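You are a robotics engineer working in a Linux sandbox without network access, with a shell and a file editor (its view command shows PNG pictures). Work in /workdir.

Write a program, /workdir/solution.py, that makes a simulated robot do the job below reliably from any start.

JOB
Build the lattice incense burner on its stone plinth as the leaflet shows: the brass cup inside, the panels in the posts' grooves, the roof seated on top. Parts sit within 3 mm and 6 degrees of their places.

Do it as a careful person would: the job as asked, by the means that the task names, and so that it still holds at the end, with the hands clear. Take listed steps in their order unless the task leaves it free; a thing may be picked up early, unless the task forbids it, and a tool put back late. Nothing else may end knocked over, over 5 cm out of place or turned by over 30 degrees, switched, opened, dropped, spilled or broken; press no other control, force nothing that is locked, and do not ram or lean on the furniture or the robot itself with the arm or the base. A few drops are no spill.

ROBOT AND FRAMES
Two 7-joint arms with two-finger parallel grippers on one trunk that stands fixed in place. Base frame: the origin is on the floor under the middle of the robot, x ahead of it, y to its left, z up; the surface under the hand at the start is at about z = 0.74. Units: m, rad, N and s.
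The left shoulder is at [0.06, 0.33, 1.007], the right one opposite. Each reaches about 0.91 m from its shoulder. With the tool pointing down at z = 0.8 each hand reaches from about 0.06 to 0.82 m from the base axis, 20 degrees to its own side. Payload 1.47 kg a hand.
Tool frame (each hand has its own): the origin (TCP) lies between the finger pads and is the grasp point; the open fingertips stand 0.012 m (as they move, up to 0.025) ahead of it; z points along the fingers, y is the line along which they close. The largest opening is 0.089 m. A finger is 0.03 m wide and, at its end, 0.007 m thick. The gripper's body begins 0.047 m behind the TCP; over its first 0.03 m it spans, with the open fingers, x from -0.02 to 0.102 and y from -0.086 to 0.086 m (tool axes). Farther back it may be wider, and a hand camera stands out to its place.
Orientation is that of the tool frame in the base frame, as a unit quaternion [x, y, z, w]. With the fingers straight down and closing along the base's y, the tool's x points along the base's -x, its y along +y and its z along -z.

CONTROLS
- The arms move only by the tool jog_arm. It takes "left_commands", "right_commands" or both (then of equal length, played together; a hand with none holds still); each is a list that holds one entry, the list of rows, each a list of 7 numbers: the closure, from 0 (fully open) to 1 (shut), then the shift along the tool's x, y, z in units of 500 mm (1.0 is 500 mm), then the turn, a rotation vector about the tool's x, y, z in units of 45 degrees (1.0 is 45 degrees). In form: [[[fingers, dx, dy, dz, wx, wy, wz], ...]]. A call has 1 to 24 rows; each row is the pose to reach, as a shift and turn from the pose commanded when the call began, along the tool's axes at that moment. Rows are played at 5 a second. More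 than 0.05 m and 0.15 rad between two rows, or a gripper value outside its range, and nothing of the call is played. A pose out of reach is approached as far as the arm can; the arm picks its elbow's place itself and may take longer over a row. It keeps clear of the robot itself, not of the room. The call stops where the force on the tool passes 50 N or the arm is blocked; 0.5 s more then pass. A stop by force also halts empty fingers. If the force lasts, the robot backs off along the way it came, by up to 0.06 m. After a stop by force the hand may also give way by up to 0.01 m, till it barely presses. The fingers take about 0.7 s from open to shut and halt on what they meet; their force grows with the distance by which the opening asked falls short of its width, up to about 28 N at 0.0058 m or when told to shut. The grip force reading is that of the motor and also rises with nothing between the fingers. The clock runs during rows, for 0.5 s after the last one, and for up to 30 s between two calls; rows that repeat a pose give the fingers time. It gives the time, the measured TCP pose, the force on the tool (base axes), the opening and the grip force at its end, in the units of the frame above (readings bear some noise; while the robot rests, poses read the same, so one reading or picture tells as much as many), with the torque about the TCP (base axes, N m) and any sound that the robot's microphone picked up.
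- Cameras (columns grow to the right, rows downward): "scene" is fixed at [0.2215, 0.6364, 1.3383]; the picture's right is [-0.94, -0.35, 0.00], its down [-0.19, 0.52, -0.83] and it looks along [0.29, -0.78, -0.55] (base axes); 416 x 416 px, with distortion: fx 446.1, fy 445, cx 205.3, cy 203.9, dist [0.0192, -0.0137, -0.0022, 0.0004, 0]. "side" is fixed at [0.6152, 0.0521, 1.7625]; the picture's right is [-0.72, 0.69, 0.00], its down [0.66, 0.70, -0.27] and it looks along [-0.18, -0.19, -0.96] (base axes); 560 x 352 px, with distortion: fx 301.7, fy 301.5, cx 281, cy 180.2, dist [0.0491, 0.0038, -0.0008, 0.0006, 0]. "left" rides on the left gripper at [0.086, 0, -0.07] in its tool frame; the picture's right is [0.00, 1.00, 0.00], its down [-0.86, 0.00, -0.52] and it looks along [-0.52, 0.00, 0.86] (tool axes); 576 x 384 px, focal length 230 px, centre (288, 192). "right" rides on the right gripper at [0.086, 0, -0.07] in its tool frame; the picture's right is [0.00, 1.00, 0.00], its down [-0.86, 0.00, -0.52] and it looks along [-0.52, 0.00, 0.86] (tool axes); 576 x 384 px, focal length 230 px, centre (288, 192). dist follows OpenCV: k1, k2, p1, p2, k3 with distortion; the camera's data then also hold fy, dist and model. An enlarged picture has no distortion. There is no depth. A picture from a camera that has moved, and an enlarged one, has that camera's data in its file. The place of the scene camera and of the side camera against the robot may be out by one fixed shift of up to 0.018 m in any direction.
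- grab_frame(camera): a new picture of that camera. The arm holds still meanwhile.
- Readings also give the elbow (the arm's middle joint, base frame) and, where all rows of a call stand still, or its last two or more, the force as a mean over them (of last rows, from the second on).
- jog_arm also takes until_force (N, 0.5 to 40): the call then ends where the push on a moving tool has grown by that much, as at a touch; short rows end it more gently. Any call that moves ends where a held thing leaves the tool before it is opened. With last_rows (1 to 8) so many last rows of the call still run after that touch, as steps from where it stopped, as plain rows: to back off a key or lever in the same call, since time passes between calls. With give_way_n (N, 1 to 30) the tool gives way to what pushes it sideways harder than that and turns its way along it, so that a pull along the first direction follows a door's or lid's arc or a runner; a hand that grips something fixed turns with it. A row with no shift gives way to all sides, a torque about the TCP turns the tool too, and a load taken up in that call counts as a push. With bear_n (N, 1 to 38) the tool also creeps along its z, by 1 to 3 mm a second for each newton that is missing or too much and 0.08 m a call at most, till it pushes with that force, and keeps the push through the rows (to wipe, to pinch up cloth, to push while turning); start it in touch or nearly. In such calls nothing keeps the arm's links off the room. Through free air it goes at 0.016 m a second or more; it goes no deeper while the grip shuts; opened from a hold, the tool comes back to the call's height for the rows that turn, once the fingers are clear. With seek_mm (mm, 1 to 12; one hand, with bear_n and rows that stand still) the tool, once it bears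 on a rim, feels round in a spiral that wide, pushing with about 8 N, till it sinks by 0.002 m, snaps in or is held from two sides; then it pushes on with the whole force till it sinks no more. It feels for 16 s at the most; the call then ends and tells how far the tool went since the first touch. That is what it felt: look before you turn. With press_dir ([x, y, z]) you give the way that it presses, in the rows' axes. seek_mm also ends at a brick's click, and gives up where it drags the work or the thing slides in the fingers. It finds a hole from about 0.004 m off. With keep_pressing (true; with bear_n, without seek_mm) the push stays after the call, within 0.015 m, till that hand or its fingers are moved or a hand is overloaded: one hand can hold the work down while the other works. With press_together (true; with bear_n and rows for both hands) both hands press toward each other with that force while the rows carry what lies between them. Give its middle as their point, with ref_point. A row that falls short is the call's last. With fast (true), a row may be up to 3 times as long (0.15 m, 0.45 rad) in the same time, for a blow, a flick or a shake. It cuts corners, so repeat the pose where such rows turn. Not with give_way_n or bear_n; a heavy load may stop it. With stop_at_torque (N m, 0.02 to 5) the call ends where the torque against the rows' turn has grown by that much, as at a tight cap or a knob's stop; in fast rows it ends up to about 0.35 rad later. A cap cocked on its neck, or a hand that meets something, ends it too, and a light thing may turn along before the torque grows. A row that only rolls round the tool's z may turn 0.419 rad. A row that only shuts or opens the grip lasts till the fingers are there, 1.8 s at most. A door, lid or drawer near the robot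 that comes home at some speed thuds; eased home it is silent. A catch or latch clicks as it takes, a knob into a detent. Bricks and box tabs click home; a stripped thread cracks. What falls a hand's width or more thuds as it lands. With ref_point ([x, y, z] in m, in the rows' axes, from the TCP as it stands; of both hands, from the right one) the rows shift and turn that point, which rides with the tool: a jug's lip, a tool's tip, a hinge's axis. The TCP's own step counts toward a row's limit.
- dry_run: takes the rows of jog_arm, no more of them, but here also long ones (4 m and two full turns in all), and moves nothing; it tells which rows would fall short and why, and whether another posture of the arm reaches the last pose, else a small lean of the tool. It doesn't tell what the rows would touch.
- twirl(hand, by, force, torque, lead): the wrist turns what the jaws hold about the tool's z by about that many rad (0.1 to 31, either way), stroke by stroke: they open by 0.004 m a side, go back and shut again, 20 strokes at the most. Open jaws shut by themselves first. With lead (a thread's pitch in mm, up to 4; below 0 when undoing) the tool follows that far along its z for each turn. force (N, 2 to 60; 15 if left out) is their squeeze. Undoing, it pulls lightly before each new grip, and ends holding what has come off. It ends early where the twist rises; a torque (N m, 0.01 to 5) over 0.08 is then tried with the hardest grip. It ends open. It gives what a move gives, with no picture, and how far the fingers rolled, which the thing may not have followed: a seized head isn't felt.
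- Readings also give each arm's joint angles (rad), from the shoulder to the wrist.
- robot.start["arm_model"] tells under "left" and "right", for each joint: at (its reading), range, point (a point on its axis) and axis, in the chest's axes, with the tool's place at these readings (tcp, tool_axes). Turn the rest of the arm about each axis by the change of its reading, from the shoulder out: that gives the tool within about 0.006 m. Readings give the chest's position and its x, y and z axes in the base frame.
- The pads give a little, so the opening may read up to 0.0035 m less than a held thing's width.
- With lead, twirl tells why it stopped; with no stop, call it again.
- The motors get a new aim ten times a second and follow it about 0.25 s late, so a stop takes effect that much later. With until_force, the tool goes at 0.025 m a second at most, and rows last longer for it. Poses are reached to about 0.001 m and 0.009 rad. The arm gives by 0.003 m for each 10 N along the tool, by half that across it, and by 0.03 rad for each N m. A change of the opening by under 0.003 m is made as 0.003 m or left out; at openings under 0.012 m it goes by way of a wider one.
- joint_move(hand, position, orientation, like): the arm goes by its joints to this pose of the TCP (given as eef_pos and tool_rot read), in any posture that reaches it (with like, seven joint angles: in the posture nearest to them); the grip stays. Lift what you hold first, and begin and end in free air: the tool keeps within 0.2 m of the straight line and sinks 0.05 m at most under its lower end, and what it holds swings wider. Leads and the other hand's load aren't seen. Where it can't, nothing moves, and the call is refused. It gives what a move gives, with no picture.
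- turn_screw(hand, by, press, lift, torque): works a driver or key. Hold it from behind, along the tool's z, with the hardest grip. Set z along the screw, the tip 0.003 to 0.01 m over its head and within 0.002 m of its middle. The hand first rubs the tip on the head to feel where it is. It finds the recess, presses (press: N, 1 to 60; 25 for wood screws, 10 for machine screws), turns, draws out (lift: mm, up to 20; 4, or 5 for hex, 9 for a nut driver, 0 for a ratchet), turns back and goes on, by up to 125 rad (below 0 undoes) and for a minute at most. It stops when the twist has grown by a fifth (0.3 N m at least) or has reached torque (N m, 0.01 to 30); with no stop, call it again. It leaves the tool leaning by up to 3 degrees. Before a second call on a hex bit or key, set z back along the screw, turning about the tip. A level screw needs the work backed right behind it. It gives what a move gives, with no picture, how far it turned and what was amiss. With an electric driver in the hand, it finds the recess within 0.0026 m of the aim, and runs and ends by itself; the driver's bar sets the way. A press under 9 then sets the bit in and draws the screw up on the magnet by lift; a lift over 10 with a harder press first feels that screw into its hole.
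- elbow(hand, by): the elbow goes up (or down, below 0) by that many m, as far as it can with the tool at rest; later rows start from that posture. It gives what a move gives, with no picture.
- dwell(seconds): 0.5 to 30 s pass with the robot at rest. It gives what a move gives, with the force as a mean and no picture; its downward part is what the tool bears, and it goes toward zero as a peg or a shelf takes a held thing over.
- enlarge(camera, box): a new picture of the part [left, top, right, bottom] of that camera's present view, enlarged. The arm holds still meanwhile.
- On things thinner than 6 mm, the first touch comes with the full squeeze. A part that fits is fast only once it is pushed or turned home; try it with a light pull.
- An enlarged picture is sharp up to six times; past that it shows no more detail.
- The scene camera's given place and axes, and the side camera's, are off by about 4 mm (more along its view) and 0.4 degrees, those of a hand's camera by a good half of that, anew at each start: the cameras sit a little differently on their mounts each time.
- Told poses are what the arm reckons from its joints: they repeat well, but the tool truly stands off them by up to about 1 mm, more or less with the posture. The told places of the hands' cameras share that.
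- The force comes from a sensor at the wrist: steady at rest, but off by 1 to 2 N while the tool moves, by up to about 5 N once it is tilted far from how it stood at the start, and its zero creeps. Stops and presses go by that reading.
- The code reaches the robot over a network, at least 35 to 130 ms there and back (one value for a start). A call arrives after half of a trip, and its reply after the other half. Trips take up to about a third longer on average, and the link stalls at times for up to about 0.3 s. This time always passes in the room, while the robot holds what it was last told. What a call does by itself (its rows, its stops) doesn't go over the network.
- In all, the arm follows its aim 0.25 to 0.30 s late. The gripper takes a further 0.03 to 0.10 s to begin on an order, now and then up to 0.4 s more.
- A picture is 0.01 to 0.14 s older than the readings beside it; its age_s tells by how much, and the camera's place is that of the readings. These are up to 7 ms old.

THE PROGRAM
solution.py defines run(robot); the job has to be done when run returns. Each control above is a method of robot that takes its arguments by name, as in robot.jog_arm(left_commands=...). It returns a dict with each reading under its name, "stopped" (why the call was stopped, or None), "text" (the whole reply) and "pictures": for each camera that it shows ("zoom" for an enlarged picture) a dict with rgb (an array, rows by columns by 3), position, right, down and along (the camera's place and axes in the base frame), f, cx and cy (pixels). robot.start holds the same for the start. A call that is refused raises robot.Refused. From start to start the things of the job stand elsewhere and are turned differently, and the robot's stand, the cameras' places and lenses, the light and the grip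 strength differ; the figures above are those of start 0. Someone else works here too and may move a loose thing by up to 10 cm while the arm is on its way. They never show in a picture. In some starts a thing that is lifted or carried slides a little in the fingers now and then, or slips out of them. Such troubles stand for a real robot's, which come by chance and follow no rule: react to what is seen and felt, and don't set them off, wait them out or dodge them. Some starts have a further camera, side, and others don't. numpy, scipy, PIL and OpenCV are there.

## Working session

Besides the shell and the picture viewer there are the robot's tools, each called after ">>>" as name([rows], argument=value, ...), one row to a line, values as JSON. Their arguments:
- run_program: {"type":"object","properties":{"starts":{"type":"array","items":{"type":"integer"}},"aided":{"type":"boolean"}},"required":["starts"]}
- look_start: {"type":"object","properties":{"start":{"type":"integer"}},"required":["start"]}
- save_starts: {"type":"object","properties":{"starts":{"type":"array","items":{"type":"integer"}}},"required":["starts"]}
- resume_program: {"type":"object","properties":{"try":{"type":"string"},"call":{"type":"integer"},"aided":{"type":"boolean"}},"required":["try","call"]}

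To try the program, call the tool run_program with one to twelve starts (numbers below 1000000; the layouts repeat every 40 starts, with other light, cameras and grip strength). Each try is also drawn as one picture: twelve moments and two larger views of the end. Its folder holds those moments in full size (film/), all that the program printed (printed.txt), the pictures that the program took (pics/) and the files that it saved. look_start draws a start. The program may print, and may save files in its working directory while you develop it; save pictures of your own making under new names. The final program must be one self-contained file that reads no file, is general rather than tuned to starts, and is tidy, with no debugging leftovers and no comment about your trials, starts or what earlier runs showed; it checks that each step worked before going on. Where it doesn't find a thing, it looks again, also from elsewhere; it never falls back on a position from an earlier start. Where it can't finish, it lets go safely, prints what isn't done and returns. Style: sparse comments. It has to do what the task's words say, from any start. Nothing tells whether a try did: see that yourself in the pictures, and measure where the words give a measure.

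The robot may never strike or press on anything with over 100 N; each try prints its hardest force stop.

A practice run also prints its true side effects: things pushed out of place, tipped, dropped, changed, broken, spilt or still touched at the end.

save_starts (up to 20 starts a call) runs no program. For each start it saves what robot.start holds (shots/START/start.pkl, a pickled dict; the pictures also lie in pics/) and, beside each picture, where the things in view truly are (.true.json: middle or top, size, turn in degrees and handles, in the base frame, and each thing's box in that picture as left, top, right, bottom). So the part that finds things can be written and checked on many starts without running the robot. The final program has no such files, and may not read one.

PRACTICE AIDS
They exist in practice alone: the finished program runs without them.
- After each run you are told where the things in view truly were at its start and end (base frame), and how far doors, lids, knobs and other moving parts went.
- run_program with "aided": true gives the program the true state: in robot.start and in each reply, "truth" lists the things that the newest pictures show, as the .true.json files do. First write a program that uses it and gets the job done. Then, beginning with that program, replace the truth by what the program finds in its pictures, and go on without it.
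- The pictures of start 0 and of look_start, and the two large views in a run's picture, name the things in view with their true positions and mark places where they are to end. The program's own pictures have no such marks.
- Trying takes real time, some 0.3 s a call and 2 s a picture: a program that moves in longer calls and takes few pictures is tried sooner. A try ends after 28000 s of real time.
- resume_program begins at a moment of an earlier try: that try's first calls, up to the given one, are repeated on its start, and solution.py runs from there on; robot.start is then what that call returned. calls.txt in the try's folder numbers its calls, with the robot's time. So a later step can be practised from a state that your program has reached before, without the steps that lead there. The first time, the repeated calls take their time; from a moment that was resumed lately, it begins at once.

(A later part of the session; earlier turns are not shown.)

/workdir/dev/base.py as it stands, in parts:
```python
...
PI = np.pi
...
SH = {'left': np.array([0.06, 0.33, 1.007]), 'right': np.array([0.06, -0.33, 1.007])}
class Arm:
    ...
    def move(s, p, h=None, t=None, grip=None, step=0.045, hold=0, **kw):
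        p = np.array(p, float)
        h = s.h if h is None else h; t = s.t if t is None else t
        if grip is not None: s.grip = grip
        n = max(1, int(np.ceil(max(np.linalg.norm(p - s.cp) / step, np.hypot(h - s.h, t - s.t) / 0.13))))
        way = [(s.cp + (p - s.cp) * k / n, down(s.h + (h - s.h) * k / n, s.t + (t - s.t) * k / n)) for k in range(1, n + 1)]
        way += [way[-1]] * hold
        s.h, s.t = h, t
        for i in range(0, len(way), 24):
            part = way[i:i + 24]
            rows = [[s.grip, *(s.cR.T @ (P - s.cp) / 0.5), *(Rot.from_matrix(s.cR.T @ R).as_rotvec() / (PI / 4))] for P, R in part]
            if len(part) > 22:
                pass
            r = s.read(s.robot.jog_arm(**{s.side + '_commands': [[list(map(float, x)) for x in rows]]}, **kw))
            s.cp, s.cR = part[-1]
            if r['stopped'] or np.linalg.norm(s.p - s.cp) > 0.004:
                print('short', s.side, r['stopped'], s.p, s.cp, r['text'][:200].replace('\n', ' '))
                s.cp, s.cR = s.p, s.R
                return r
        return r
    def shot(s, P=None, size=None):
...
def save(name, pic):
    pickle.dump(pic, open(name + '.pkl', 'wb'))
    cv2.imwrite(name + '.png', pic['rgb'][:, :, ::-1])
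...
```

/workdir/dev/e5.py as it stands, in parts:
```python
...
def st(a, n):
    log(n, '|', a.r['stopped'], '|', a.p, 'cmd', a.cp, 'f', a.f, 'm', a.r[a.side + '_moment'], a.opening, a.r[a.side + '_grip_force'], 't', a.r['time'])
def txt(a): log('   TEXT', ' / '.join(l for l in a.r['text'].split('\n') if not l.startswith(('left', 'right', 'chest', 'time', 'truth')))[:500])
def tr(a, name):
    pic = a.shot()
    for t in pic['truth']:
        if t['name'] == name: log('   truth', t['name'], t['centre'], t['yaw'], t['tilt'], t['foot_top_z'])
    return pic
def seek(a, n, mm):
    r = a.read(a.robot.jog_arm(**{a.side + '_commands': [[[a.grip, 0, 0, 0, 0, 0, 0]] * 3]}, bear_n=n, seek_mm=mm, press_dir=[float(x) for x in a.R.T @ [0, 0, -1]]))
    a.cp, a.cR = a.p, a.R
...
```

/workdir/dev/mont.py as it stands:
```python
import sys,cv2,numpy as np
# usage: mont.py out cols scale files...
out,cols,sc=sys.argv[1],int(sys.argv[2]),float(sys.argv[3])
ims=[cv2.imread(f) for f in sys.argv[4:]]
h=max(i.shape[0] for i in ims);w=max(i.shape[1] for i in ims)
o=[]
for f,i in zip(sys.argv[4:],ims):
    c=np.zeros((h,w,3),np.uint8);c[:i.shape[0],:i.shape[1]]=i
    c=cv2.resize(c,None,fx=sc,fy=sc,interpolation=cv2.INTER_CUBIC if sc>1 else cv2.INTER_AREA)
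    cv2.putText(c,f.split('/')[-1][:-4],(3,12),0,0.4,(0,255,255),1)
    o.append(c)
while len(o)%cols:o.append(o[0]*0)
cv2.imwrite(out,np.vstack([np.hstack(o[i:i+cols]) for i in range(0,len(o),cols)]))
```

```bash
cd /workdir && cat runs/010_start0/log.txt | cut -c1-420
```

```text
cup pre | None | [ 0.4643 -0.4309  0.7729] cmd [ 0.465 -0.431  0.773] f [-0.3  0.   0.2] m [-0.01, -0.05, 0.0] 0.0619 0.0 t 15.2
cup grip | None | [ 0.4646 -0.4308  0.7729] cmd [ 0.465 -0.431  0.773] f [ 0.   0.1 -0.1] m [-0.01, -0.01, 0.0] 0.0401 27.4 t 17.2
   truth brass ash cup [0.465, -0.432, 0.879] 90.0 0 [0.867, 0.891]
   truth brass ash cup [0.54, -0.041, 0.784] 90.0 0 [0.772, 0.796]
cup hover | None | [ 0.5396 -0.0402  0.8048] cmd [ 0.54  -0.04   0.805] f [-0.5  0.2 -0.2] m [-0.03, -0.07, 0.0] 0.0401 27.7 t 22.6
short right stopped in row 8 (right hand): the force on the tool changed by as much as was asked; the commanded pose now lies on the row's line, as far along as the tool got [ 0.54   -0.0397  0.7948] [ 0.54  -0.04   0.785] time: 24.8 left_eef_pos: [0.4198, 0.4495, 1.0701] left_tool_rot: [0.995, 0.0, 0.1, -0.001] left_force: [0.4, -0.3, 0.2] left_moment: [0.05, 0.04, 0.0] left_opening: 0.0888 left_grip_force: 0.0 left
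cup touch | stopped in row 8 (right hand): the force on the tool changed by as much as was asked; the commanded pose now lies on the row's line, as far along as the tool got | [ 0.54   -0.0397  0.7948] cmd [ 0.54   -0.0397  0.7948] f [-0.1 -0.2  0.1] m [0.08, -0.02, 0.0] 0.0401 27.8 t 24.8
   TEXT stopped in row 8 (right hand): the force on the tool changed by as much as was asked; the commanded pose now lies on the row's line, as far along as the tool got
   truth brass ash cup [0.541, -0.04, 0.774] 90.0 0 [0.762, 0.786]
   truth brass ash cup [0.541, -0.04, 0.774] 90.0 0 [0.762, 0.786]
post pre | None | [0.6157 0.0706 0.8426] cmd [0.615 0.071 0.843] f [ 0.3 -0.1  0.3] m [0.02, 0.03, 0.0] 0.0396 0.0 t 36.0
post grip | None | [0.6158 0.0707 0.8426] cmd [0.615 0.071 0.843] f [0.3 0.  0.4] m [0.04, 0.02, 0.0] 0.0199 27.3 t 37.8
lift | None | [0.6153 0.0713 0.9692] cmd [0.615 0.071 0.97 ] f [ 0.4 -0.2 -0.5] m [0.04, 0.04, 0.0] 0.0199 28.4 t 39.0
hover | None | [0.583  0.0017 0.8685] cmd [0.5832 0.002  0.869 ] f [ 0.3  0.  -0.1] m [0.0, 0.03, -0.01] 0.0199 28.0 t 41.6
short left stopped in row 18 (left hand): the force on the tool changed by as much as was asked; the commanded pose now lies on the row's line, as far along as the tool got [0.5834 0.0021 0.849 ] [0.5832 0.002  0.84  ] time: 45.8 left_eef_pos: [0.5834, 0.0021, 0.849] left_tool_rot: [0.995, 0.001, 0.1, 0.001] left_force: [0.4, 0.0, 0.5] left_moment: [0.07, 0.04, 0.01] left_opening: 0.0199 left_grip_force: 28.1 left_j
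down | stopped in row 18 (left hand): the force on the tool changed by as much as was asked; the commanded pose now lies on the row's line, as far along as the tool got | [0.5834 0.0021 0.849 ] cmd [0.5834 0.0021 0.849 ] f [0.4 0.  0.5] m [0.07, 0.04, 0.01] 0.0199 28.1 t 45.8
   TEXT stopped in row 18 (left hand): the force on the tool changed by as much as was asked; the commanded pose now lies on the row's line, as far along as the tool got
seek | None | [0.5838 0.0016 0.8463] cmd [0.5838 0.0016 0.8463] f [-1.9  1.6  8.5] m [0.11, 0.14, 0.01] 0.0199 27.9 t 63.0
   TEXT the left tool went since the first touch: [0.0, -0.0003, -0.0028]
short left None [0.5827 0.0024 0.8411] [0.5838 0.0016 0.8463] time: 64.8 left_eef_pos: [0.5827, 0.0024, 0.8411] left_tool_rot: [0.995, 0.01, 0.097, 0.002] left_force: [-0.1, -0.4, 0.3] left_mean force: [0.1, -0.46, 0.26] left_moment: [0.06, -0.03, 0.01] left_ope
   truth grooved post [0.603, 0.266, 0.797] -86.0 0 [0.746, 0.848]
   truth grooved post [0.607, 0.201, 0.797] 4.0 0 [0.746, 0.848]
   truth grooved post [0.611, 0.136, 0.797] -86.0 0 [0.746, 0.848]
   truth grooved post [0.582, 0.002, 0.801] 179.0 0 [0.75, 0.852]
post pre | None | [0.6114 0.1357 0.843 ] cmd [0.611 0.136 0.843] f [ 0.  -0.1  0.5] m [0.02, -0.02, 0.0] 0.0401 0.2 t 68.9
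post grip | None | [0.6116 0.1357 0.8432] cmd [0.611 0.136 0.843] f [ 0.2 -0.2  0.5] m [0.02, -0.04, 0.0] 0.0199 28.2 t 70.9
lift | None | [0.611  0.1359 0.9692] cmd [0.611 0.136 0.97 ] f [-0.1  0.1 -0.6] m [0.0, -0.04, 0.0] 0.0199 27.9 t 72.1
hover | None | [0.4981 0.0046 0.8684] cmd [0.498  0.0045 0.869 ] f [ 0.5 -0.4  0.1] m [0.06, 0.07, 0.01] 0.0199 27.9 t 75.1
short left stopped in row 4 (left hand): the force on the tool changed by as much as was asked; the commanded pose now lies on the row's line, as far along as the tool got [0.4985 0.0044 0.8651] [0.498  0.0045 0.84  ] time: 76.7 left_eef_pos: [0.4985, 0.0044, 0.8651] left_tool_rot: [0.995, -0.002, 0.101, -0.001] left_force: [0.4, -0.6, 0.4] left_moment: [0.11, 0.03, 0.02] left_opening: 0.0199 left_grip_force: 28.2 
down | stopped in row 4 (left hand): the force on the tool changed by as much as was asked; the commanded pose now lies on the row's line, as far along as the tool got | [0.4985 0.0044 0.8651] cmd [0.4985 0.0044 0.8651] f [ 0.4 -0.6  0.4] m [0.11, 0.03, 0.02] 0.0199 28.2 t 76.7
   TEXT stopped in row 4 (left hand): the force on the tool changed by as much as was asked; the commanded pose now lies on the row's line, as far along as the tool got
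seek | stopped in row 3 (left hand): it sank and bears again, or is held from two sides; the commanded pose is now the measured one | [0.4997 0.0023 0.847 ] cmd [0.4997 0.0023 0.847 ] f [0.1 0.4 0.8] m [0.02, -0.03, -0.01] 0.0199 27.7 t 80.0
   TEXT the left tool went since the first touch: [0.0009, -0.0014, -0.018] / stopped in row 3 (left hand): it sank and bears again, or is held from two sides; the commanded pose is now the measured one
   truth grooved post [0.603, 0.266, 0.797] -86.0 0 [0.746, 0.848]
   truth grooved post [0.607, 0.201, 0.797] 4.0 0 [0.746, 0.848]
   truth grooved post [0.498, 0.002, 0.801] -90.0 0 [0.75, 0.852]
   truth grooved post [0.582, 0.002, 0.801] 179.0 0 [0.75, 0.852]
post pre | None | [0.6071 0.2008 0.8424] cmd [0.607 0.201 0.843] f [ 0.1 -0.2  0.3] m [0.03, 0.01, 0.0] 0.0401 0.1 t 85.7
post grip | None | [0.6072 0.2008 0.8426] cmd [0.607 0.201 0.843] f [0.3 0.  0.6] m [0.03, 0.02, 0.0] 0.0199 28.5 t 87.7
lift | None | [0.6065 0.2007 0.9697] cmd [0.607 0.201 0.97 ] f [ 0.4 -0.4  0.1] m [0.06, 0.05, 0.01] 0.0199 27.3 t 89.0
hover | None | [ 0.4978 -0.0817  0.8684] cmd [ 0.498 -0.082  0.869] f [ 0.2 -0.4  0.3] m [0.06, 0.02, 0.01] 0.0199 28.4 t 92.8
short left stopped in row 19 (left hand): the force on the tool changed by as much as was asked; the commanded pose now lies on the row's line, as far along as the tool got [ 0.4979 -0.0825  0.8463] [ 0.498 -0.082  0.84 ] time: 97.4 left_eef_pos: [0.4979, -0.0825, 0.8463] left_tool_rot: [0.995, 0.001, 0.102, -0.002] left_force: [0.2, -0.1, 0.7] left_moment: [0.09, 0.06, 0.01] left_opening: 0.0199 left_grip_force: 27.
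down | stopped in row 19 (left hand): the force on the tool changed by as much as was asked; the commanded pose now lies on the row's line, as far along as the tool got | [ 0.4979 -0.0825  0.8463] cmd [ 0.4979 -0.0825  0.8463] f [ 0.2 -0.1  0.7] m [0.09, 0.06, 0.01] 0.0199 27.7 t 97.4
   TEXT stopped in row 19 (left hand): the force on the tool changed by as much as was asked; the commanded pose now lies on the row's line, as far along as the tool got
seek | None | [ 0.4958 -0.0827  0.8438] cmd [ 0.4958 -0.0827  0.8438] f [4.9 2.5 6. ] m [0.16, -0.2, 0.04] 0.0199 28.2 t 114.5
   TEXT the left tool went since the first touch: [-0.0024, 0.0001, -0.0028]
short left None [ 0.4908 -0.0846  0.8382] [ 0.4958 -0.0827  0.8438] time: 116.4 left_eef_pos: [0.4908, -0.0846, 0.8382] left_tool_rot: [0.996, -0.003, 0.092, 0.0] left_force: [0.0, -0.2, 0.2] left_mean force: [0.07, -0.28, 0.24] left_moment: [0.03, -0.02, 0.0] left_op
   truth grooved post [0.603, 0.266, 0.797] -86.0 0 [0.746, 0.848]
   truth grooved post [0.498, -0.082, 0.801] 0.0 0 [0.75, 0.852]
   truth grooved post [0.498, 0.002, 0.801] -90.0 0 [0.75, 0.852]
   truth grooved post [0.582, 0.002, 0.801] 179.0 0 [0.75, 0.852]
post pre | None | [0.6026 0.2659 0.8424] cmd [0.603 0.266 0.843] f [0.2 0.1 0.2] m [0.0, 0.02, 0.01] 0.0401 0.0 t 122.0
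post grip | None | [0.6027 0.2661 0.8426] cmd [0.603 0.266 0.843] f [0.  0.  0.3] m [0.02, 0.02, 0.01] 0.0199 27.3 t 124.0
lift | None | [0.6021 0.2661 0.9701] cmd [0.603 0.266 0.97 ] f [ 0.   0.  -0.2] m [0.01, -0.01, 0.0] 0.0199 28.5 t 125.3
hover | None | [ 0.5837 -0.0799  0.8693] cmd [ 0.584 -0.08   0.869] f [ 0.1 -0.2  0.4] m [0.04, 0.0, 0.01] 0.0199 28.1 t 132.3
short left stopped in row 20 (left hand): the force on the tool changed by as much as was asked; the commanded pose now lies on the row's line, as far along as the tool got [ 0.5832 -0.0803  0.8465] [ 0.584 -0.08   0.84 ] time: 137.0 left_eef_pos: [0.5832, -0.0803, 0.8465] left_tool_rot: [0.708, 0.706, -0.004, 0.001] left_force: [-0.7, -1.3, 0.6] left_moment: [-0.03, 0.07, 0.02] left_opening: 0.0199 left_grip_force: 
down | stopped in row 20 (left hand): the force on the tool changed by as much as was asked; the commanded pose now lies on the row's line, as far along as the tool got | [ 0.5832 -0.0803  0.8465] cmd [ 0.5832 -0.0803  0.8465] f [-0.7 -1.3  0.6] m [-0.03, 0.07, 0.02] 0.0199 28.2 t 137.0
   TEXT stopped in row 20 (left hand): the force on the tool changed by as much as was asked; the commanded pose now lies on the row's line, as far along as the tool got
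seek | None | [ 0.5831 -0.0787  0.8449] cmd [ 0.5831 -0.0787  0.8449] f [-1.5  0.1  8.4] m [0.22, 0.12, 0.02] 0.0199 28.4 t 154.2
   TEXT the left tool went since the first touch: [-0.0008, 0.0018, -0.0019]
short left None [ 0.5814 -0.0793  0.8383] [ 0.5831 -0.0787  0.8449] time: 156.1 left_eef_pos: [0.5814, -0.0793, 0.8383] left_tool_rot: [0.709, 0.705, -0.001, 0.001] left_force: [0.0, -0.7, -0.5] left_mean force: [0.0, -0.53, -0.13] left_moment: [0.1, 0.0, 0.01] left_o
   truth grooved post [0.582, -0.082, 0.801] 90.0 0 [0.75, 0.852]
   truth grooved post [0.498, -0.082, 0.801] 0.0 0 [0.75, 0.852]
   truth grooved post [0.498, 0.002, 0.801] -90.0 0 [0.75, 0.852]
   truth grooved post [0.582, 0.002, 0.801] 179.0 0 [0.75, 0.852]
```

```bash
cd /workdir && R=runs/010_start0 && python dev/mont.py /tmp/m.png 3 0.75 $R/cup2.png $R/hover0.png $R/hoverfull0.png $R/hover2.png $R/hover3.png $R/placed3.png
```

```text
(no output)
```

View /tmp/m.png

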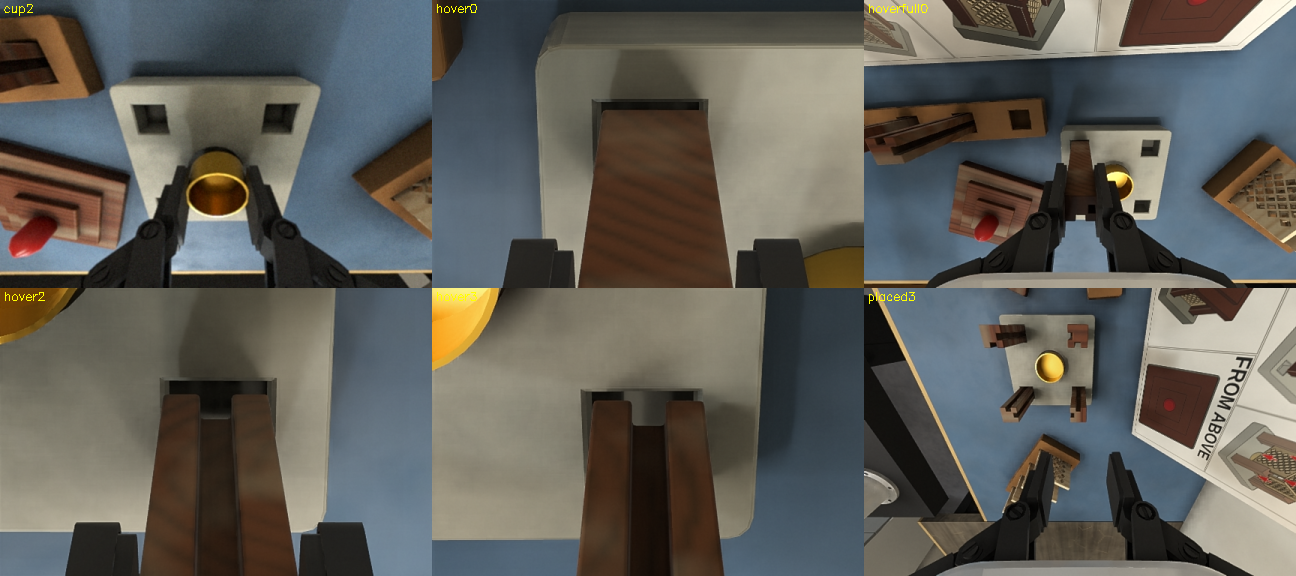

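```bash
cd /workdir && tail -3 runs/010_start0/calls.txt | cut -c1-200
sed -n '1,/^def run/p' dev/e5.py | head -n -1 > dev/eh.py && cat > dev/e6.py <<'EOF'
def run(robot):
    A = {n: Arm(robot, n) for n in SH}
    for a in A.values(): a.h, a.t = PI, 0.2
    C = np.array([0.54, -0.04])
    a = A['right']
    jobs = [((0.535, -0.221), (1, 0), (0, 0)), ((0.509, -0.257), (0, 1), (0, 0.001)), ((0.484, -0.293), (0, -1), (0.0015, 0)), ((0.459, -0.329), (-1, 0), (0.002, 0.001))]
    for k, (P, s, off) in enumerate(jobs):
        S = C + 0.042 * np.array(s) + off
        h = PI - np.radians(35)
        a.move([*P, 0.96], h, 0.1, grip=0.75)
        a.move([*P, 0.828], hold=1); st(a, 'panel pre')
        a.move(a.cp, grip=1, hold=4); st(a, 'grip'); save('grip%d' % k, a.shot())
        a.move([*P, 0.96]); st(a, 'lift')
        a.move([*S, 0.96], PI if s[1] else 1.5 * PI)
        a.move([*S, 0.938], hold=2); st(a, 'hover'); save('hoverfull%d' % k, a.shot())
        ex = a.R[:, 0] * [1, 1, 0]; ex /= np.linalg.norm(ex)
        save('hover%d' % k, a.shot(np.array([*S, 0.852]) + 0.037 * ex, 0.05))
        a.move([*S, 0.925], step=0.001, until_force=4); st(a, 'down'); txt(a)
        if a.r['stopped']:
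            seek(a, 8, 3); st(a, 'seek'); txt(a); save('seek%d' % k, a.shot())
        a.move([*a.p[:2], 0.845], step=0.004, until_force=8); st(a, 'down2'); txt(a)
        a.move(a.cp, grip=0.75, hold=3); a.move([*S, 0.97]); save('placed%d' % k, tr(a, 'lattice panel'))
    a.move([0.42, -0.45, 1.07], PI, 0.2)
    b = A['left']
    P = (0.475, 0.125)
    b.move([*P, 0.92], PI - np.radians(21), 0.0, grip=0.0); save('roof0', b.shot([*P, 0.77], 0.15))
    b.move([*P, 0.806], hold=1); save('roof1', b.shot())
    b.move(b.cp, grip=1, hold=4); st(b, 'roof grip')
    b.move([*P, 0.95]); st(b, 'lift'); save('roof2', tr(b, 'stepped roof'))
    b.move([0.45, 0.12, 1.05], 1.5 * PI, -1.1)
    a.move([0.45, -0.2, 0.98], 1.5 * PI, 1.0); st(a, 'look')
    save('under', a.shot(b.p + b.R @ [0, 0, 0.06], 0.2)); save('under2', a.shot())
EOF
cat dev/base.py dev/eh.py dev/e6.py | sed "s/print('short'/log('short'/; s/, r\['text'\]\[:200\].replace('.n', ' ')//" > solution.py; sed -i 's/b.move(\[0.45, 0.12, 1.05\], 1.5 \* PI, -1.1)/b.move([0.45, 0.12, 1.05], 0.5 * PI, 1.1)/' solution.py
```

```text
69 157.2 s jog_arm
70 157.3 s grab_frame
71 161.3 s jog_arm
```

>>> resume_program(try="010_start0", call=71, aided=true)

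```text
start 0: the program ran to its end; ended at 284 s after 70 calls; force stops 0; side effects: ib roof is still touched; picture: runs/011_start0/film.png
truly, at the start (base frame, m): brass ash cup middle [0.465, -0.431, 0.752], turned 90.0 degrees; grooved post middle [0.603, 0.266, 0.797], turned -86.0 degrees; grooved post middle [0.607, 0.201, 0.797], turned 4.0 degrees; grooved post middle [0.611, 0.136, 0.797], turned -86.0 degrees; grooved post middle [0.615, 0.071, 0.797], turned -176.0 degrees; lattice panel middle [0.535, -0.221, 0.787], turned -35.0 degrees; lattice panel middle [0.509, -0.257, 0.787], turned -35.0 degrees; lattice panel middle [0.484, -0.293, 0.787], turned -35.0 degrees; lattice panel middle [0.459, -0.329, 0.787], turned -35.0 degrees; stepped roof middle [0.475, 0.125, 0.769], turned -111.0 degrees; panel holder middle [0.497, -0.275, 0.753], turned -125.0 degrees; stone plinth middle [0.54, -0.04, 0.754], turned -90.0 degrees; post holder middle [0.609, 0.169, 0.75], turned -86.0 degrees; leaflet middle [0.777, 0.039, 0.873], turned -88.0 degrees
truly, at the end (base frame, m): brass ash cup middle [0.541, -0.04, 0.774], turned 90.0 degrees; grooved post middle [0.582, -0.082, 0.801], turned 90.0 degrees; grooved post middle [0.498, -0.083, 0.801], turned 0.0 degrees; grooved post middle [0.498, 0.004, 0.801], turned -90.0 degrees; grooved post middle [0.582, 0.002, 0.801], turned -180.0 degrees; lattice panel middle [0.582, -0.04, 0.809], turned 91.0 degrees; lattice panel middle [0.54, 0.003, 0.81], turned -1.0 degrees; lattice panel middle [0.541, -0.083, 0.81], turned 1.0 degrees; lattice panel middle [0.499, -0.037, 0.867], turned 93.0 degrees; stepped roof middle [0.449, 0.087, 1.034], turned -180.0 degrees; panel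 holder middle [0.497, -0.275, 0.753], turned -125.0 degrees; stone plinth middle [0.54, -0.04, 0.754], turned -90.0 degrees; post holder middle [0.608, 0.169, 0.75], turned -86.0 degrees; leaflet middle [0.777, 0.039, 0.873], turned -88.0 degrees
```

```bash
cd /workdir && cat runs/011_start0/log.txt | grep -v '^short' | sed 's/the commanded pose now lies.*tool got//; s/stopped in row \([0-9]*\) (right hand): the force on the tool changed by as much as was asked/TOUCH \1/' | cut -c1-260
```

```text
panel pre | None | [ 0.5345 -0.2212  0.828 ] cmd [ 0.535 -0.221  0.828] f [-0.3 -0.1  0. ] m [0.02, -0.04, 0.01] 0.0221 0.2 t 164.7
grip | None | [ 0.5347 -0.2209  0.8281] cmd [ 0.535 -0.221  0.828] f [-0.2  0.  -0.1] m [0.07, -0.09, 0.0] 0.0048 26.8 t 166.7
lift | None | [ 0.5349 -0.2215  0.9602] cmd [ 0.535 -0.221  0.96 ] f [-0.2 -0.1 -0.3] m [0.02, -0.03, 0.01] 0.0048 26.2 t 168.0
hover | None | [ 0.5816 -0.0391  0.9384] cmd [ 0.582 -0.04   0.938] f [-0.5  0.3  0.3] m [-0.06, -0.08, 0.0] 0.0048 26.2 t 173.2
down | None | [ 0.582  -0.0395  0.925 ] cmd [ 0.582 -0.04   0.925] f [-0.4 -0.2  0.2] m [0.03, -0.05, 0.0] 0.0048 26.1 t 176.5
   TEXT 
down2 | TOUCH 21;  | [ 0.5818 -0.0393  0.8538] cmd [ 0.5818 -0.0393  0.8538] f [-0.3  0.3  0.5] m [-0.02, -0.08, 0.01] 0.0048 26.1 t 181.4
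   TEXT TOUCH 21; 
   truth lattice panel [0.582, -0.041, 0.809] 90.0 0 [0.768, 0.851]
   truth lattice panel [0.509, -0.258, 0.787] -35.0 0 [0.746, 0.829]
   truth lattice panel [0.483, -0.294, 0.787] -35.0 0 [0.746, 0.829]
   truth lattice panel [0.458, -0.33, 0.787] -35.0 0 [0.746, 0.829]
panel pre | None | [ 0.509  -0.257   0.8275] cmd [ 0.509 -0.257  0.828] f [-0.3 -0.1  0. ] m [0.02, -0.05, 0.01] 0.0221 0.0 t 189.5
grip | None | [ 0.509  -0.2569  0.8275] cmd [ 0.509 -0.257  0.828] f [-0.6 -0.3  0.1] m [0.0, -0.04, 0.0] 0.0048 26.2 t 191.5
lift | None | [ 0.5081 -0.2574  0.9593] cmd [ 0.509 -0.257  0.96 ] f [-0.5 -0.3 -0.3] m [0.04, -0.07, 0.01] 0.0048 26.6 t 192.8
hover | None | [0.5397 0.0025 0.938 ] cmd [0.54  0.003 0.938] f [-0.2  0.4 -0.2] m [-0.06, -0.03, 0.01] 0.0048 25.9 t 195.7
down | None | [0.5401 0.0028 0.9251] cmd [0.54  0.003 0.925] f [-0.5 -0.1 -0.4] m [0.01, -0.08, 0.01] 0.0048 26.6 t 199.1
   TEXT 
down2 | TOUCH 21;  | [0.5398 0.0027 0.8494] cmd [0.5398 0.0027 0.8494] f [-0.1 -0.3  0.4] m [0.06, -0.01, 0.01] 0.0048 26.4 t 204.2
   TEXT TOUCH 21; 
   truth lattice panel [0.582, -0.041, 0.809] 90.0 0 [0.768, 0.851]
   truth lattice panel [0.54, 0.002, 0.809] 0.0 0 [0.768, 0.851]
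   truth lattice panel [0.483, -0.294, 0.787] -35.0 0 [0.746, 0.829]
   truth lattice panel [0.458, -0.33, 0.787] -35.0 0 [0.746, 0.829]
panel pre | None | [ 0.4855 -0.2921  0.8279] cmd [ 0.484 -0.293  0.828] f [-0.4  0.1  0.1] m [-0.02, -0.07, 0.01] 0.0221 0.2 t 211.8
grip | None | [ 0.4853 -0.2924  0.8279] cmd [ 0.484 -0.293  0.828] f [-1.  -1.   0.1] m [-0.06, -0.01, 0.0] 0.0048 26.6 t 213.6
lift | None | [ 0.4846 -0.2925  0.9603] cmd [ 0.484 -0.293  0.96 ] f [-0.1 -0.1  0. ] m [0.02, -0.02, 0.01] 0.0048 26.0 t 214.9
hover | None | [ 0.5415 -0.0816  0.938 ] cmd [ 0.5415 -0.082   0.938 ] f [-0.7  0.  -0.2] m [0.0, -0.11, 0.0] 0.0048 26.4 t 217.8
down | None | [ 0.5424 -0.0815  0.9255] cmd [ 0.5415 -0.082   0.925 ] f [-0.2  0.2 -0.2] m [-0.03, -0.03, 0.01] 0.0048 26.4 t 221.2
   TEXT 
down2 | TOUCH 21;  | [ 0.5422 -0.0807  0.853 ] cmd [ 0.5422 -0.0807  0.853 ] f [-1.2 -1.   0.4] m [0.05, 0.09, 0.02] 0.0048 26.5 t 226.0
   TEXT TOUCH 21; 
   truth lattice panel [0.582, -0.04, 0.809] 91.0 0 [0.768, 0.851]
   truth lattice panel [0.54, 0.002, 0.809] 0.0 0 [0.768, 0.851]
   truth lattice panel [0.541, -0.081, 0.809] 0.0 0 [0.768, 0.851]
   truth lattice panel [0.459, -0.328, 0.787] -35.0 0 [0.746, 0.829]
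panel pre | None | [ 0.4608 -0.3296  0.8286] cmd [ 0.459 -0.329  0.828] f [-0.7  0.   0.4] m [0.01, -0.1, 0.02] 0.0221 0.1 t 231.8
grip | None | [ 0.4608 -0.3295  0.8285] cmd [ 0.459 -0.329  0.828] f [0.  0.8 0.4] m [-0.01, -0.05, 0.03] 0.0048 26.3 t 233.6
lift | None | [ 0.4599 -0.3294  0.9606] cmd [ 0.459 -0.329  0.96 ] f [-0.5 -0.5  0.5] m [0.07, -0.07, 0.02] 0.0048 26.3 t 234.9
hover | None | [ 0.4996 -0.0395  0.9375] cmd [ 0.5   -0.039  0.938] f [-0.4 -0.3  0.3] m [0.04, -0.06, 0.01] 0.0048 26.2 t 240.1
down | TOUCH 7;  | [ 0.5002 -0.0387  0.9341] cmd [ 0.5002 -0.0387  0.9341] f [-0.5  0.   1.2] m [-0.05, -0.07, 0.0] 0.0048 27.0 t 242.2
   TEXT TOUCH 7; 
seek | stopped in row 3 (right hand): it sank and bears again, or is held from two sides; the commanded pose is now the measured one | [ 0.4992 -0.0362  0.9201] cmd [ 0.4992 -0.0362  0.9201] f [-0.1  1.3  1.1] m [-0.06, 0.03, 0.01] 0.0048 27.0 t 259.4
   TEXT the right tool went since the first touch: [-0.0013, 0.0022, -0.0138] / stopped in row 3 (right hand): it sank and bears again, or is held from two sides; the commanded pose is now the measured one
down2 | TOUCH 4;  | [ 0.4997 -0.036   0.9173] cmd [ 0.4997 -0.036   0.9173] f [-0.9 -0.1 -0.5] m [0.02, -0.12, -0.01] 0.0048 26.7 t 260.8
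   TEXT TOUCH 4; 
   truth lattice panel [0.582, -0.04, 0.809] 91.0 0 [0.768, 0.851]
   truth lattice panel [0.54, 0.003, 0.81] -1.0 1 [0.768, 0.851]
   truth lattice panel [0.541, -0.083, 0.81] 1.0 1 [0.768, 0.851]
   truth lattice panel [0.499, -0.037, 0.867] 93.0 48 [0.812, 0.921]
roof grip | None | [0.4744 0.1254 0.8065] cmd [0.475 0.125 0.806] f [-0.5 -0.4  0.1] m [0.08, -0.04, -0.03] 0.024 27.8 t 274.3
lift | None | [0.4741 0.1256 0.9504] cmd [0.475 0.125 0.95 ] f [-0.2 -0.5 -2.1] m [0.08, -0.04, 0.0] 0.024 27.9 t 275.8
   truth stepped roof [0.475, 0.125, 0.914] -111.0 0 [0.884, 0.943]
look | None | [ 0.45   -0.2016  0.9796] cmd [ 0.45 -0.2   0.98] f [-1.3  1.   0.1] m [-0.07, -0.1, -0.13] 0.0221 0.2 t 283.4
```

```bash
cd /workdir && R=runs/011_start0 && python dev/mont.py /tmp/m.png 3 0.75 $R/hoverfull0.png $R/hover0.png $R/hover1.png $R/hoverfull2.png $R/hover3.png $R/placed3.png $R/roof0.png $R/roof2.png $R/under.png
```

```text
(no output)
```

View /tmp/m.png

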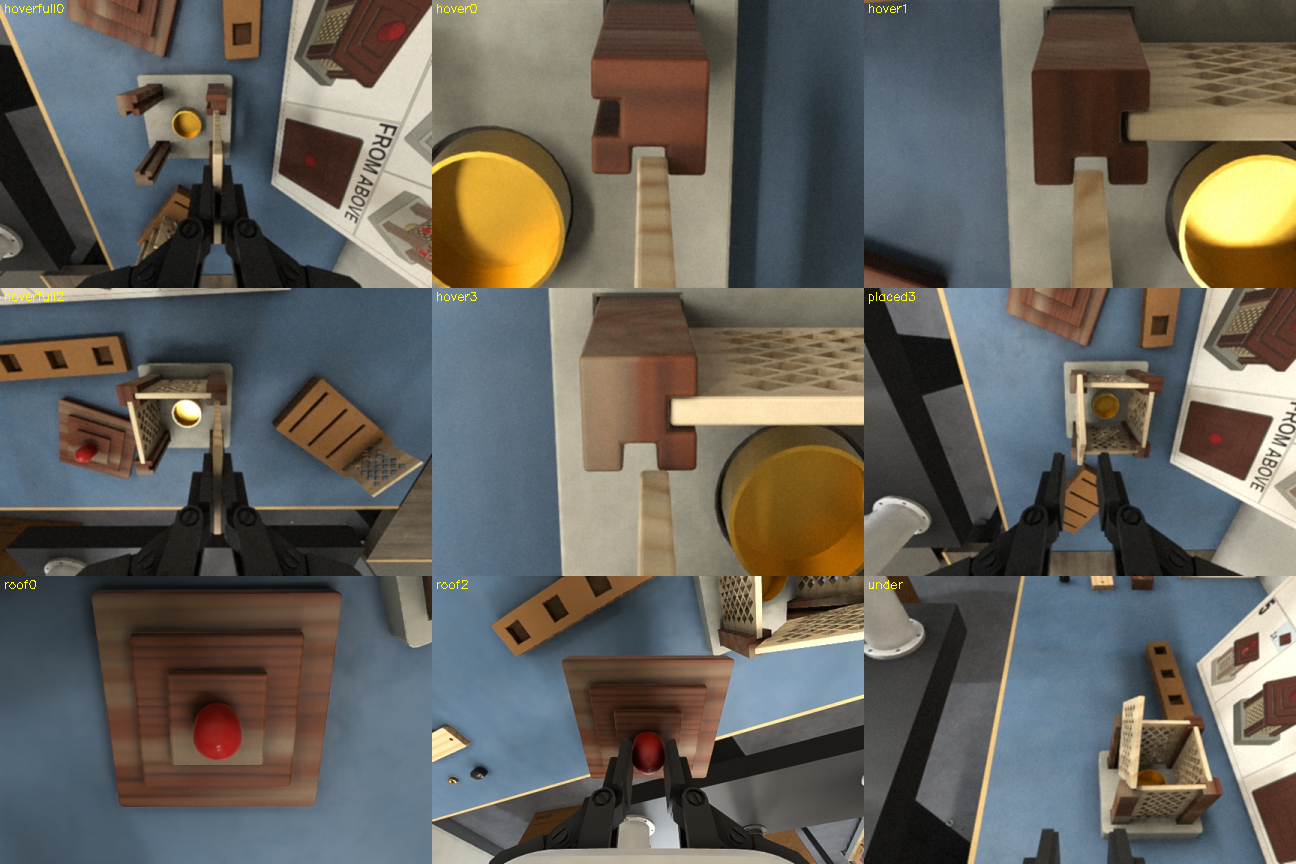

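```bash
cd /workdir
grep -n "" runs/011_start0/calls.txt | tail -28 | cut -c1-60 | tr '\n' ';' && cat > dev/e7.py <<'EOF'
def run(robot):
    A = {n: Arm(robot, n) for n in SH}
    a, b = A['right'], A['left']
    a.h, a.t, b.h, b.t, b.grip = 1.5 * PI, 1.0, 0.5 * PI, 1.1, 1
    a.move([0.45, -0.15, 0.98], 1.5 * PI, 1.9); st(a, 'look')
    save('under', a.shot(b.p + b.R @ [0, 0, 0.06], 0.17))
    b.move([0.45, 0.12, 1.08], 0.5 * PI, 0.2)
    save('under2', a.shot(b.p + b.R @ [0, 0, 0.04], 0.12))
    b.move([0.45, 0.12, 1.10], 0.5 * PI, 0.0)
    p = a.shot(b.p + b.R @ [0, 0, 0.04], 0.1); p['holder'] = (b.p, b.R); save('under3', p)
EOF
cat dev/base.py dev/eh.py dev/e7.py | sed "s/print('short'/log('short'/; s/, r\['text'\]\[:200\].replace('.n', ' ')//" > solution.py
```

```text
114:114 230.4 s jog_arm;115:115 231.8 s jog_arm;116:116 233.6 s jog_arm;117:117 233.7 s grab_frame;118:118 234.9 s jog_arm;119:119 238.9 s jog_arm;120:120 240.1 s jog_arm;121:121 240.1 s grab_frame;122:122 240.2 s enlarge;123:123 242.2 s jog_arm;124:124 259.4 s jog_arm;125:125 259.4 s grab_frame;126:126 260.8 s jog_arm;127:127 262.2 s jog_arm;128:128 263.2 s jog_arm;129:129 263.3 s grab_frame;130:130 266.5 s jog_arm;131:131 269.6 s jog_arm;132:132 269.7 s enlarge;133:133 271.9 s jog_arm;134:134 272.0 s grab_frame;135:135 274.3 s jog_arm;136:136 275.8 s jog_arm;137:137 275.9 s grab_frame;138:138 279.2 s jog_arm;139:139 283.4 s jog_arm;140:140 283.5 s enlarge;141:141 283.5 s grab_frame;
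```

>>> resume_program(try="011_start0", call=139)

```text
start 0: the program ran to its end; ended at 286 s after 6 calls; force stops 0; side effects: ib roof is still touched; picture: runs/012_start0/film.png
truly, at the start (base frame, m): brass ash cup middle [0.465, -0.431, 0.752], turned 90.0 degrees; grooved post middle [0.603, 0.266, 0.797], turned -86.0 degrees; grooved post middle [0.607, 0.201, 0.797], turned 4.0 degrees; grooved post middle [0.611, 0.136, 0.797], turned -86.0 degrees; grooved post middle [0.615, 0.071, 0.797], turned -176.0 degrees; lattice panel middle [0.535, -0.221, 0.787], turned -35.0 degrees; lattice panel middle [0.509, -0.257, 0.787], turned -35.0 degrees; lattice panel middle [0.484, -0.293, 0.787], turned -35.0 degrees; lattice panel middle [0.459, -0.329, 0.787], turned -35.0 degrees; stepped roof middle [0.475, 0.125, 0.769], turned -111.0 degrees; panel holder middle [0.497, -0.275, 0.753], turned -125.0 degrees; stone plinth middle [0.54, -0.04, 0.754], turned -90.0 degrees; post holder middle [0.609, 0.169, 0.75], turned -86.0 degrees; leaflet middle [0.777, 0.039, 0.873], turned -88.0 degrees
truly, at the end (base frame, m): brass ash cup middle [0.541, -0.04, 0.774], turned 90.0 degrees; grooved post middle [0.582, -0.082, 0.801], turned 90.0 degrees; grooved post middle [0.498, -0.083, 0.801], turned 0.0 degrees; grooved post middle [0.498, 0.003, 0.801], turned -90.0 degrees; grooved post middle [0.582, 0.002, 0.801], turned 180.0 degrees; lattice panel middle [0.582, -0.04, 0.809], turned 90.0 degrees; lattice panel middle [0.541, 0.003, 0.81], turned -1.0 degrees; lattice panel middle [0.541, -0.083, 0.81], turned 1.0 degrees; lattice panel middle [0.497, -0.039, 0.869], turned 80.0 degrees; stepped roof middle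 [0.45, 0.118, 1.063], turned 180.0 degrees; panel holder middle [0.496, -0.275, 0.753], turned -125.0 degrees; stone plinth middle [0.54, -0.04, 0.754], turned -90.0 degrees; post holder middle [0.608, 0.169, 0.75], turned -86.0 degrees; leaflet middle [0.777, 0.039, 0.873], turned -88.0 degrees
```

```bash
cd /workdir && R=runs/012_start0 && python dev/mont.py /tmp/m.png 2 1.0 $R/under.png $R/under2.png $R/under3.png runs/011_start0/roof0.png
```

```text
(no output)
```

View /tmp/m.png

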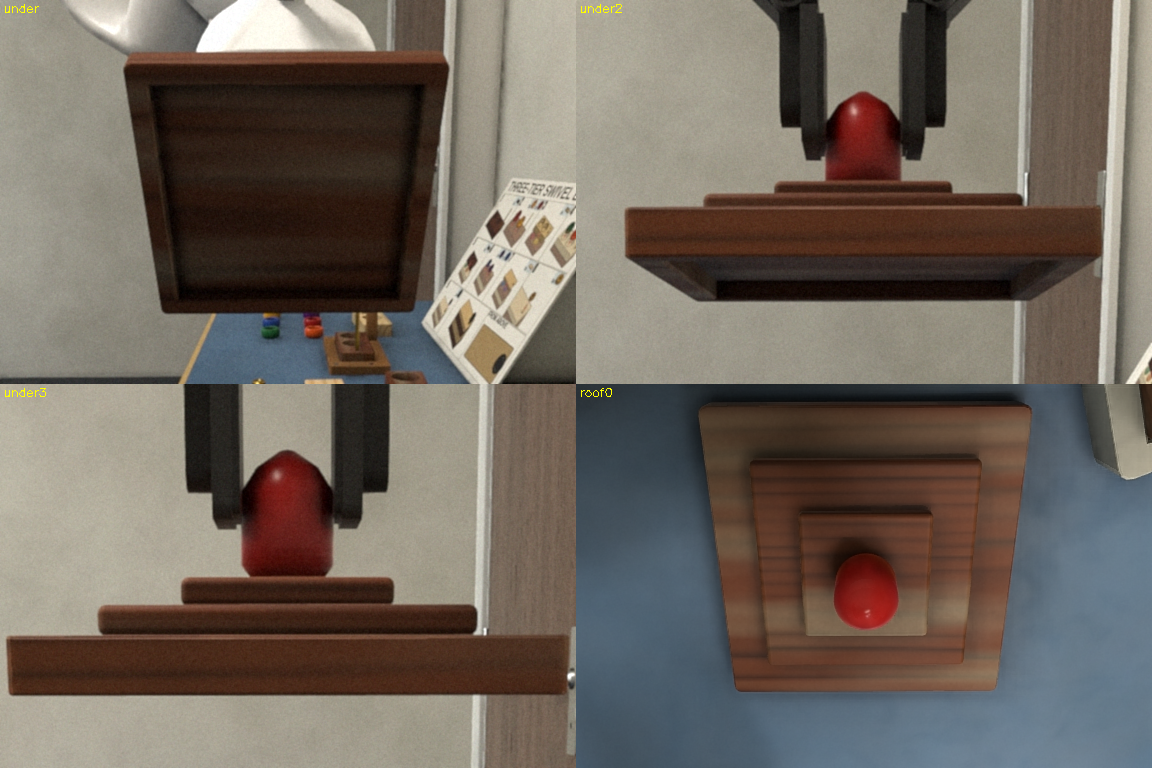

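```bash
cd /workdir
python - <<'EOF'
import pickle,numpy as np
m,A=pickle.load(open('dev/fing2.pkl','rb')); print(m)
D=pickle.load(open('runs/009_start30/data.pkl','rb'))
from scipy.spatial.transform import Rotation as Rot
L=[]
for c in D['calib']+D['survey']:
    M=np.array([c['right'],c['down'],c['along']]).T
    L.append(np.r_[c['R'].T@(np.array(c['position'])-c['tcp']),(c['R'].T@M)[:,2]])
print(np.mean(L,0).round(5),np.std(L,0).round(5))
print(D['survey'][0]['f'],D['survey'][0]['cx'],D['survey'][0]['cy'],[pickle.load(open(f'runs/009_start{s}/data.pkl','rb'))['survey'][i]['f'] for s in (0,1,3,5) for i in (0,4)])
s=pickle.load(open('shots/3/start.pkl','rb')); print(s.keys()); print({k:v for k,v in s['pictures']['left'].items() if k!='rgb'})
EOF
python - <<'EOF'
import pickle,numpy as np,cv2
ims=[]
for s,i in ((0,2),(8,1),(13,2),(16,5),(21,4),(26,1),(30,0),(33,4),(36,2)):
    D=pickle.load(open(f'/workdir/runs/009_start{s}/data.pkl','rb')); ims.append(cv2.resize(D['survey'][i]['rgb'][:,:,::-1],None,fx=.7,fy=.7,interpolation=cv2.INTER_AREA))
cv2.imwrite('/tmp/m.png',np.vstack([np.hstack(ims[i:i+3]) for i in (0,3,6)]))
EOF
```

```text
[10.64612856 13.35146715 50.21822777 50.20090654 57.98574309 57.92681012
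 18.09148346  9.02947976 44.12271401 10.71000688]
[ 8.5480e-02 -2.5000e-04 -6.9860e-02 -5.1718e-01  1.5000e-04  8.5588e-01] [0.00035 0.00073 0.00044 0.00064 0.00104 0.00039]
229.9 288.0 192.0 [229.9, 229.9, 229.9, 229.9, 229.9, 229.9, 229.9, 229.9]
dict_keys(['stopped', 'text', 'time', 'left_eef_pos', 'left_tool_rot', 'left_force', 'left_moment', 'left_opening', 'left_grip_force', 'left_joint angles', 'left_elbow', 'right_eef_pos', 'right_tool_rot', 'right_force', 'right_moment', 'right_opening', 'right_grip_force', 'right_joint angles', 'right_elbow', 'chest position', 'chest axes', 'pictures', 'arm_model'])
{'position': array([0.3875, 0.6389, 1.0937]), 'right': array([-0.0012,  1.    ,  0.    ]), 'down': array([0.8567, 0.001 , 0.5159]), 'along': array([ 5.159e-01,  7.000e-04, -8.567e-01]), 'f': 229.9, 'cx': 288.0, 'cy': 192.0, 'age_s': 0.035}
```

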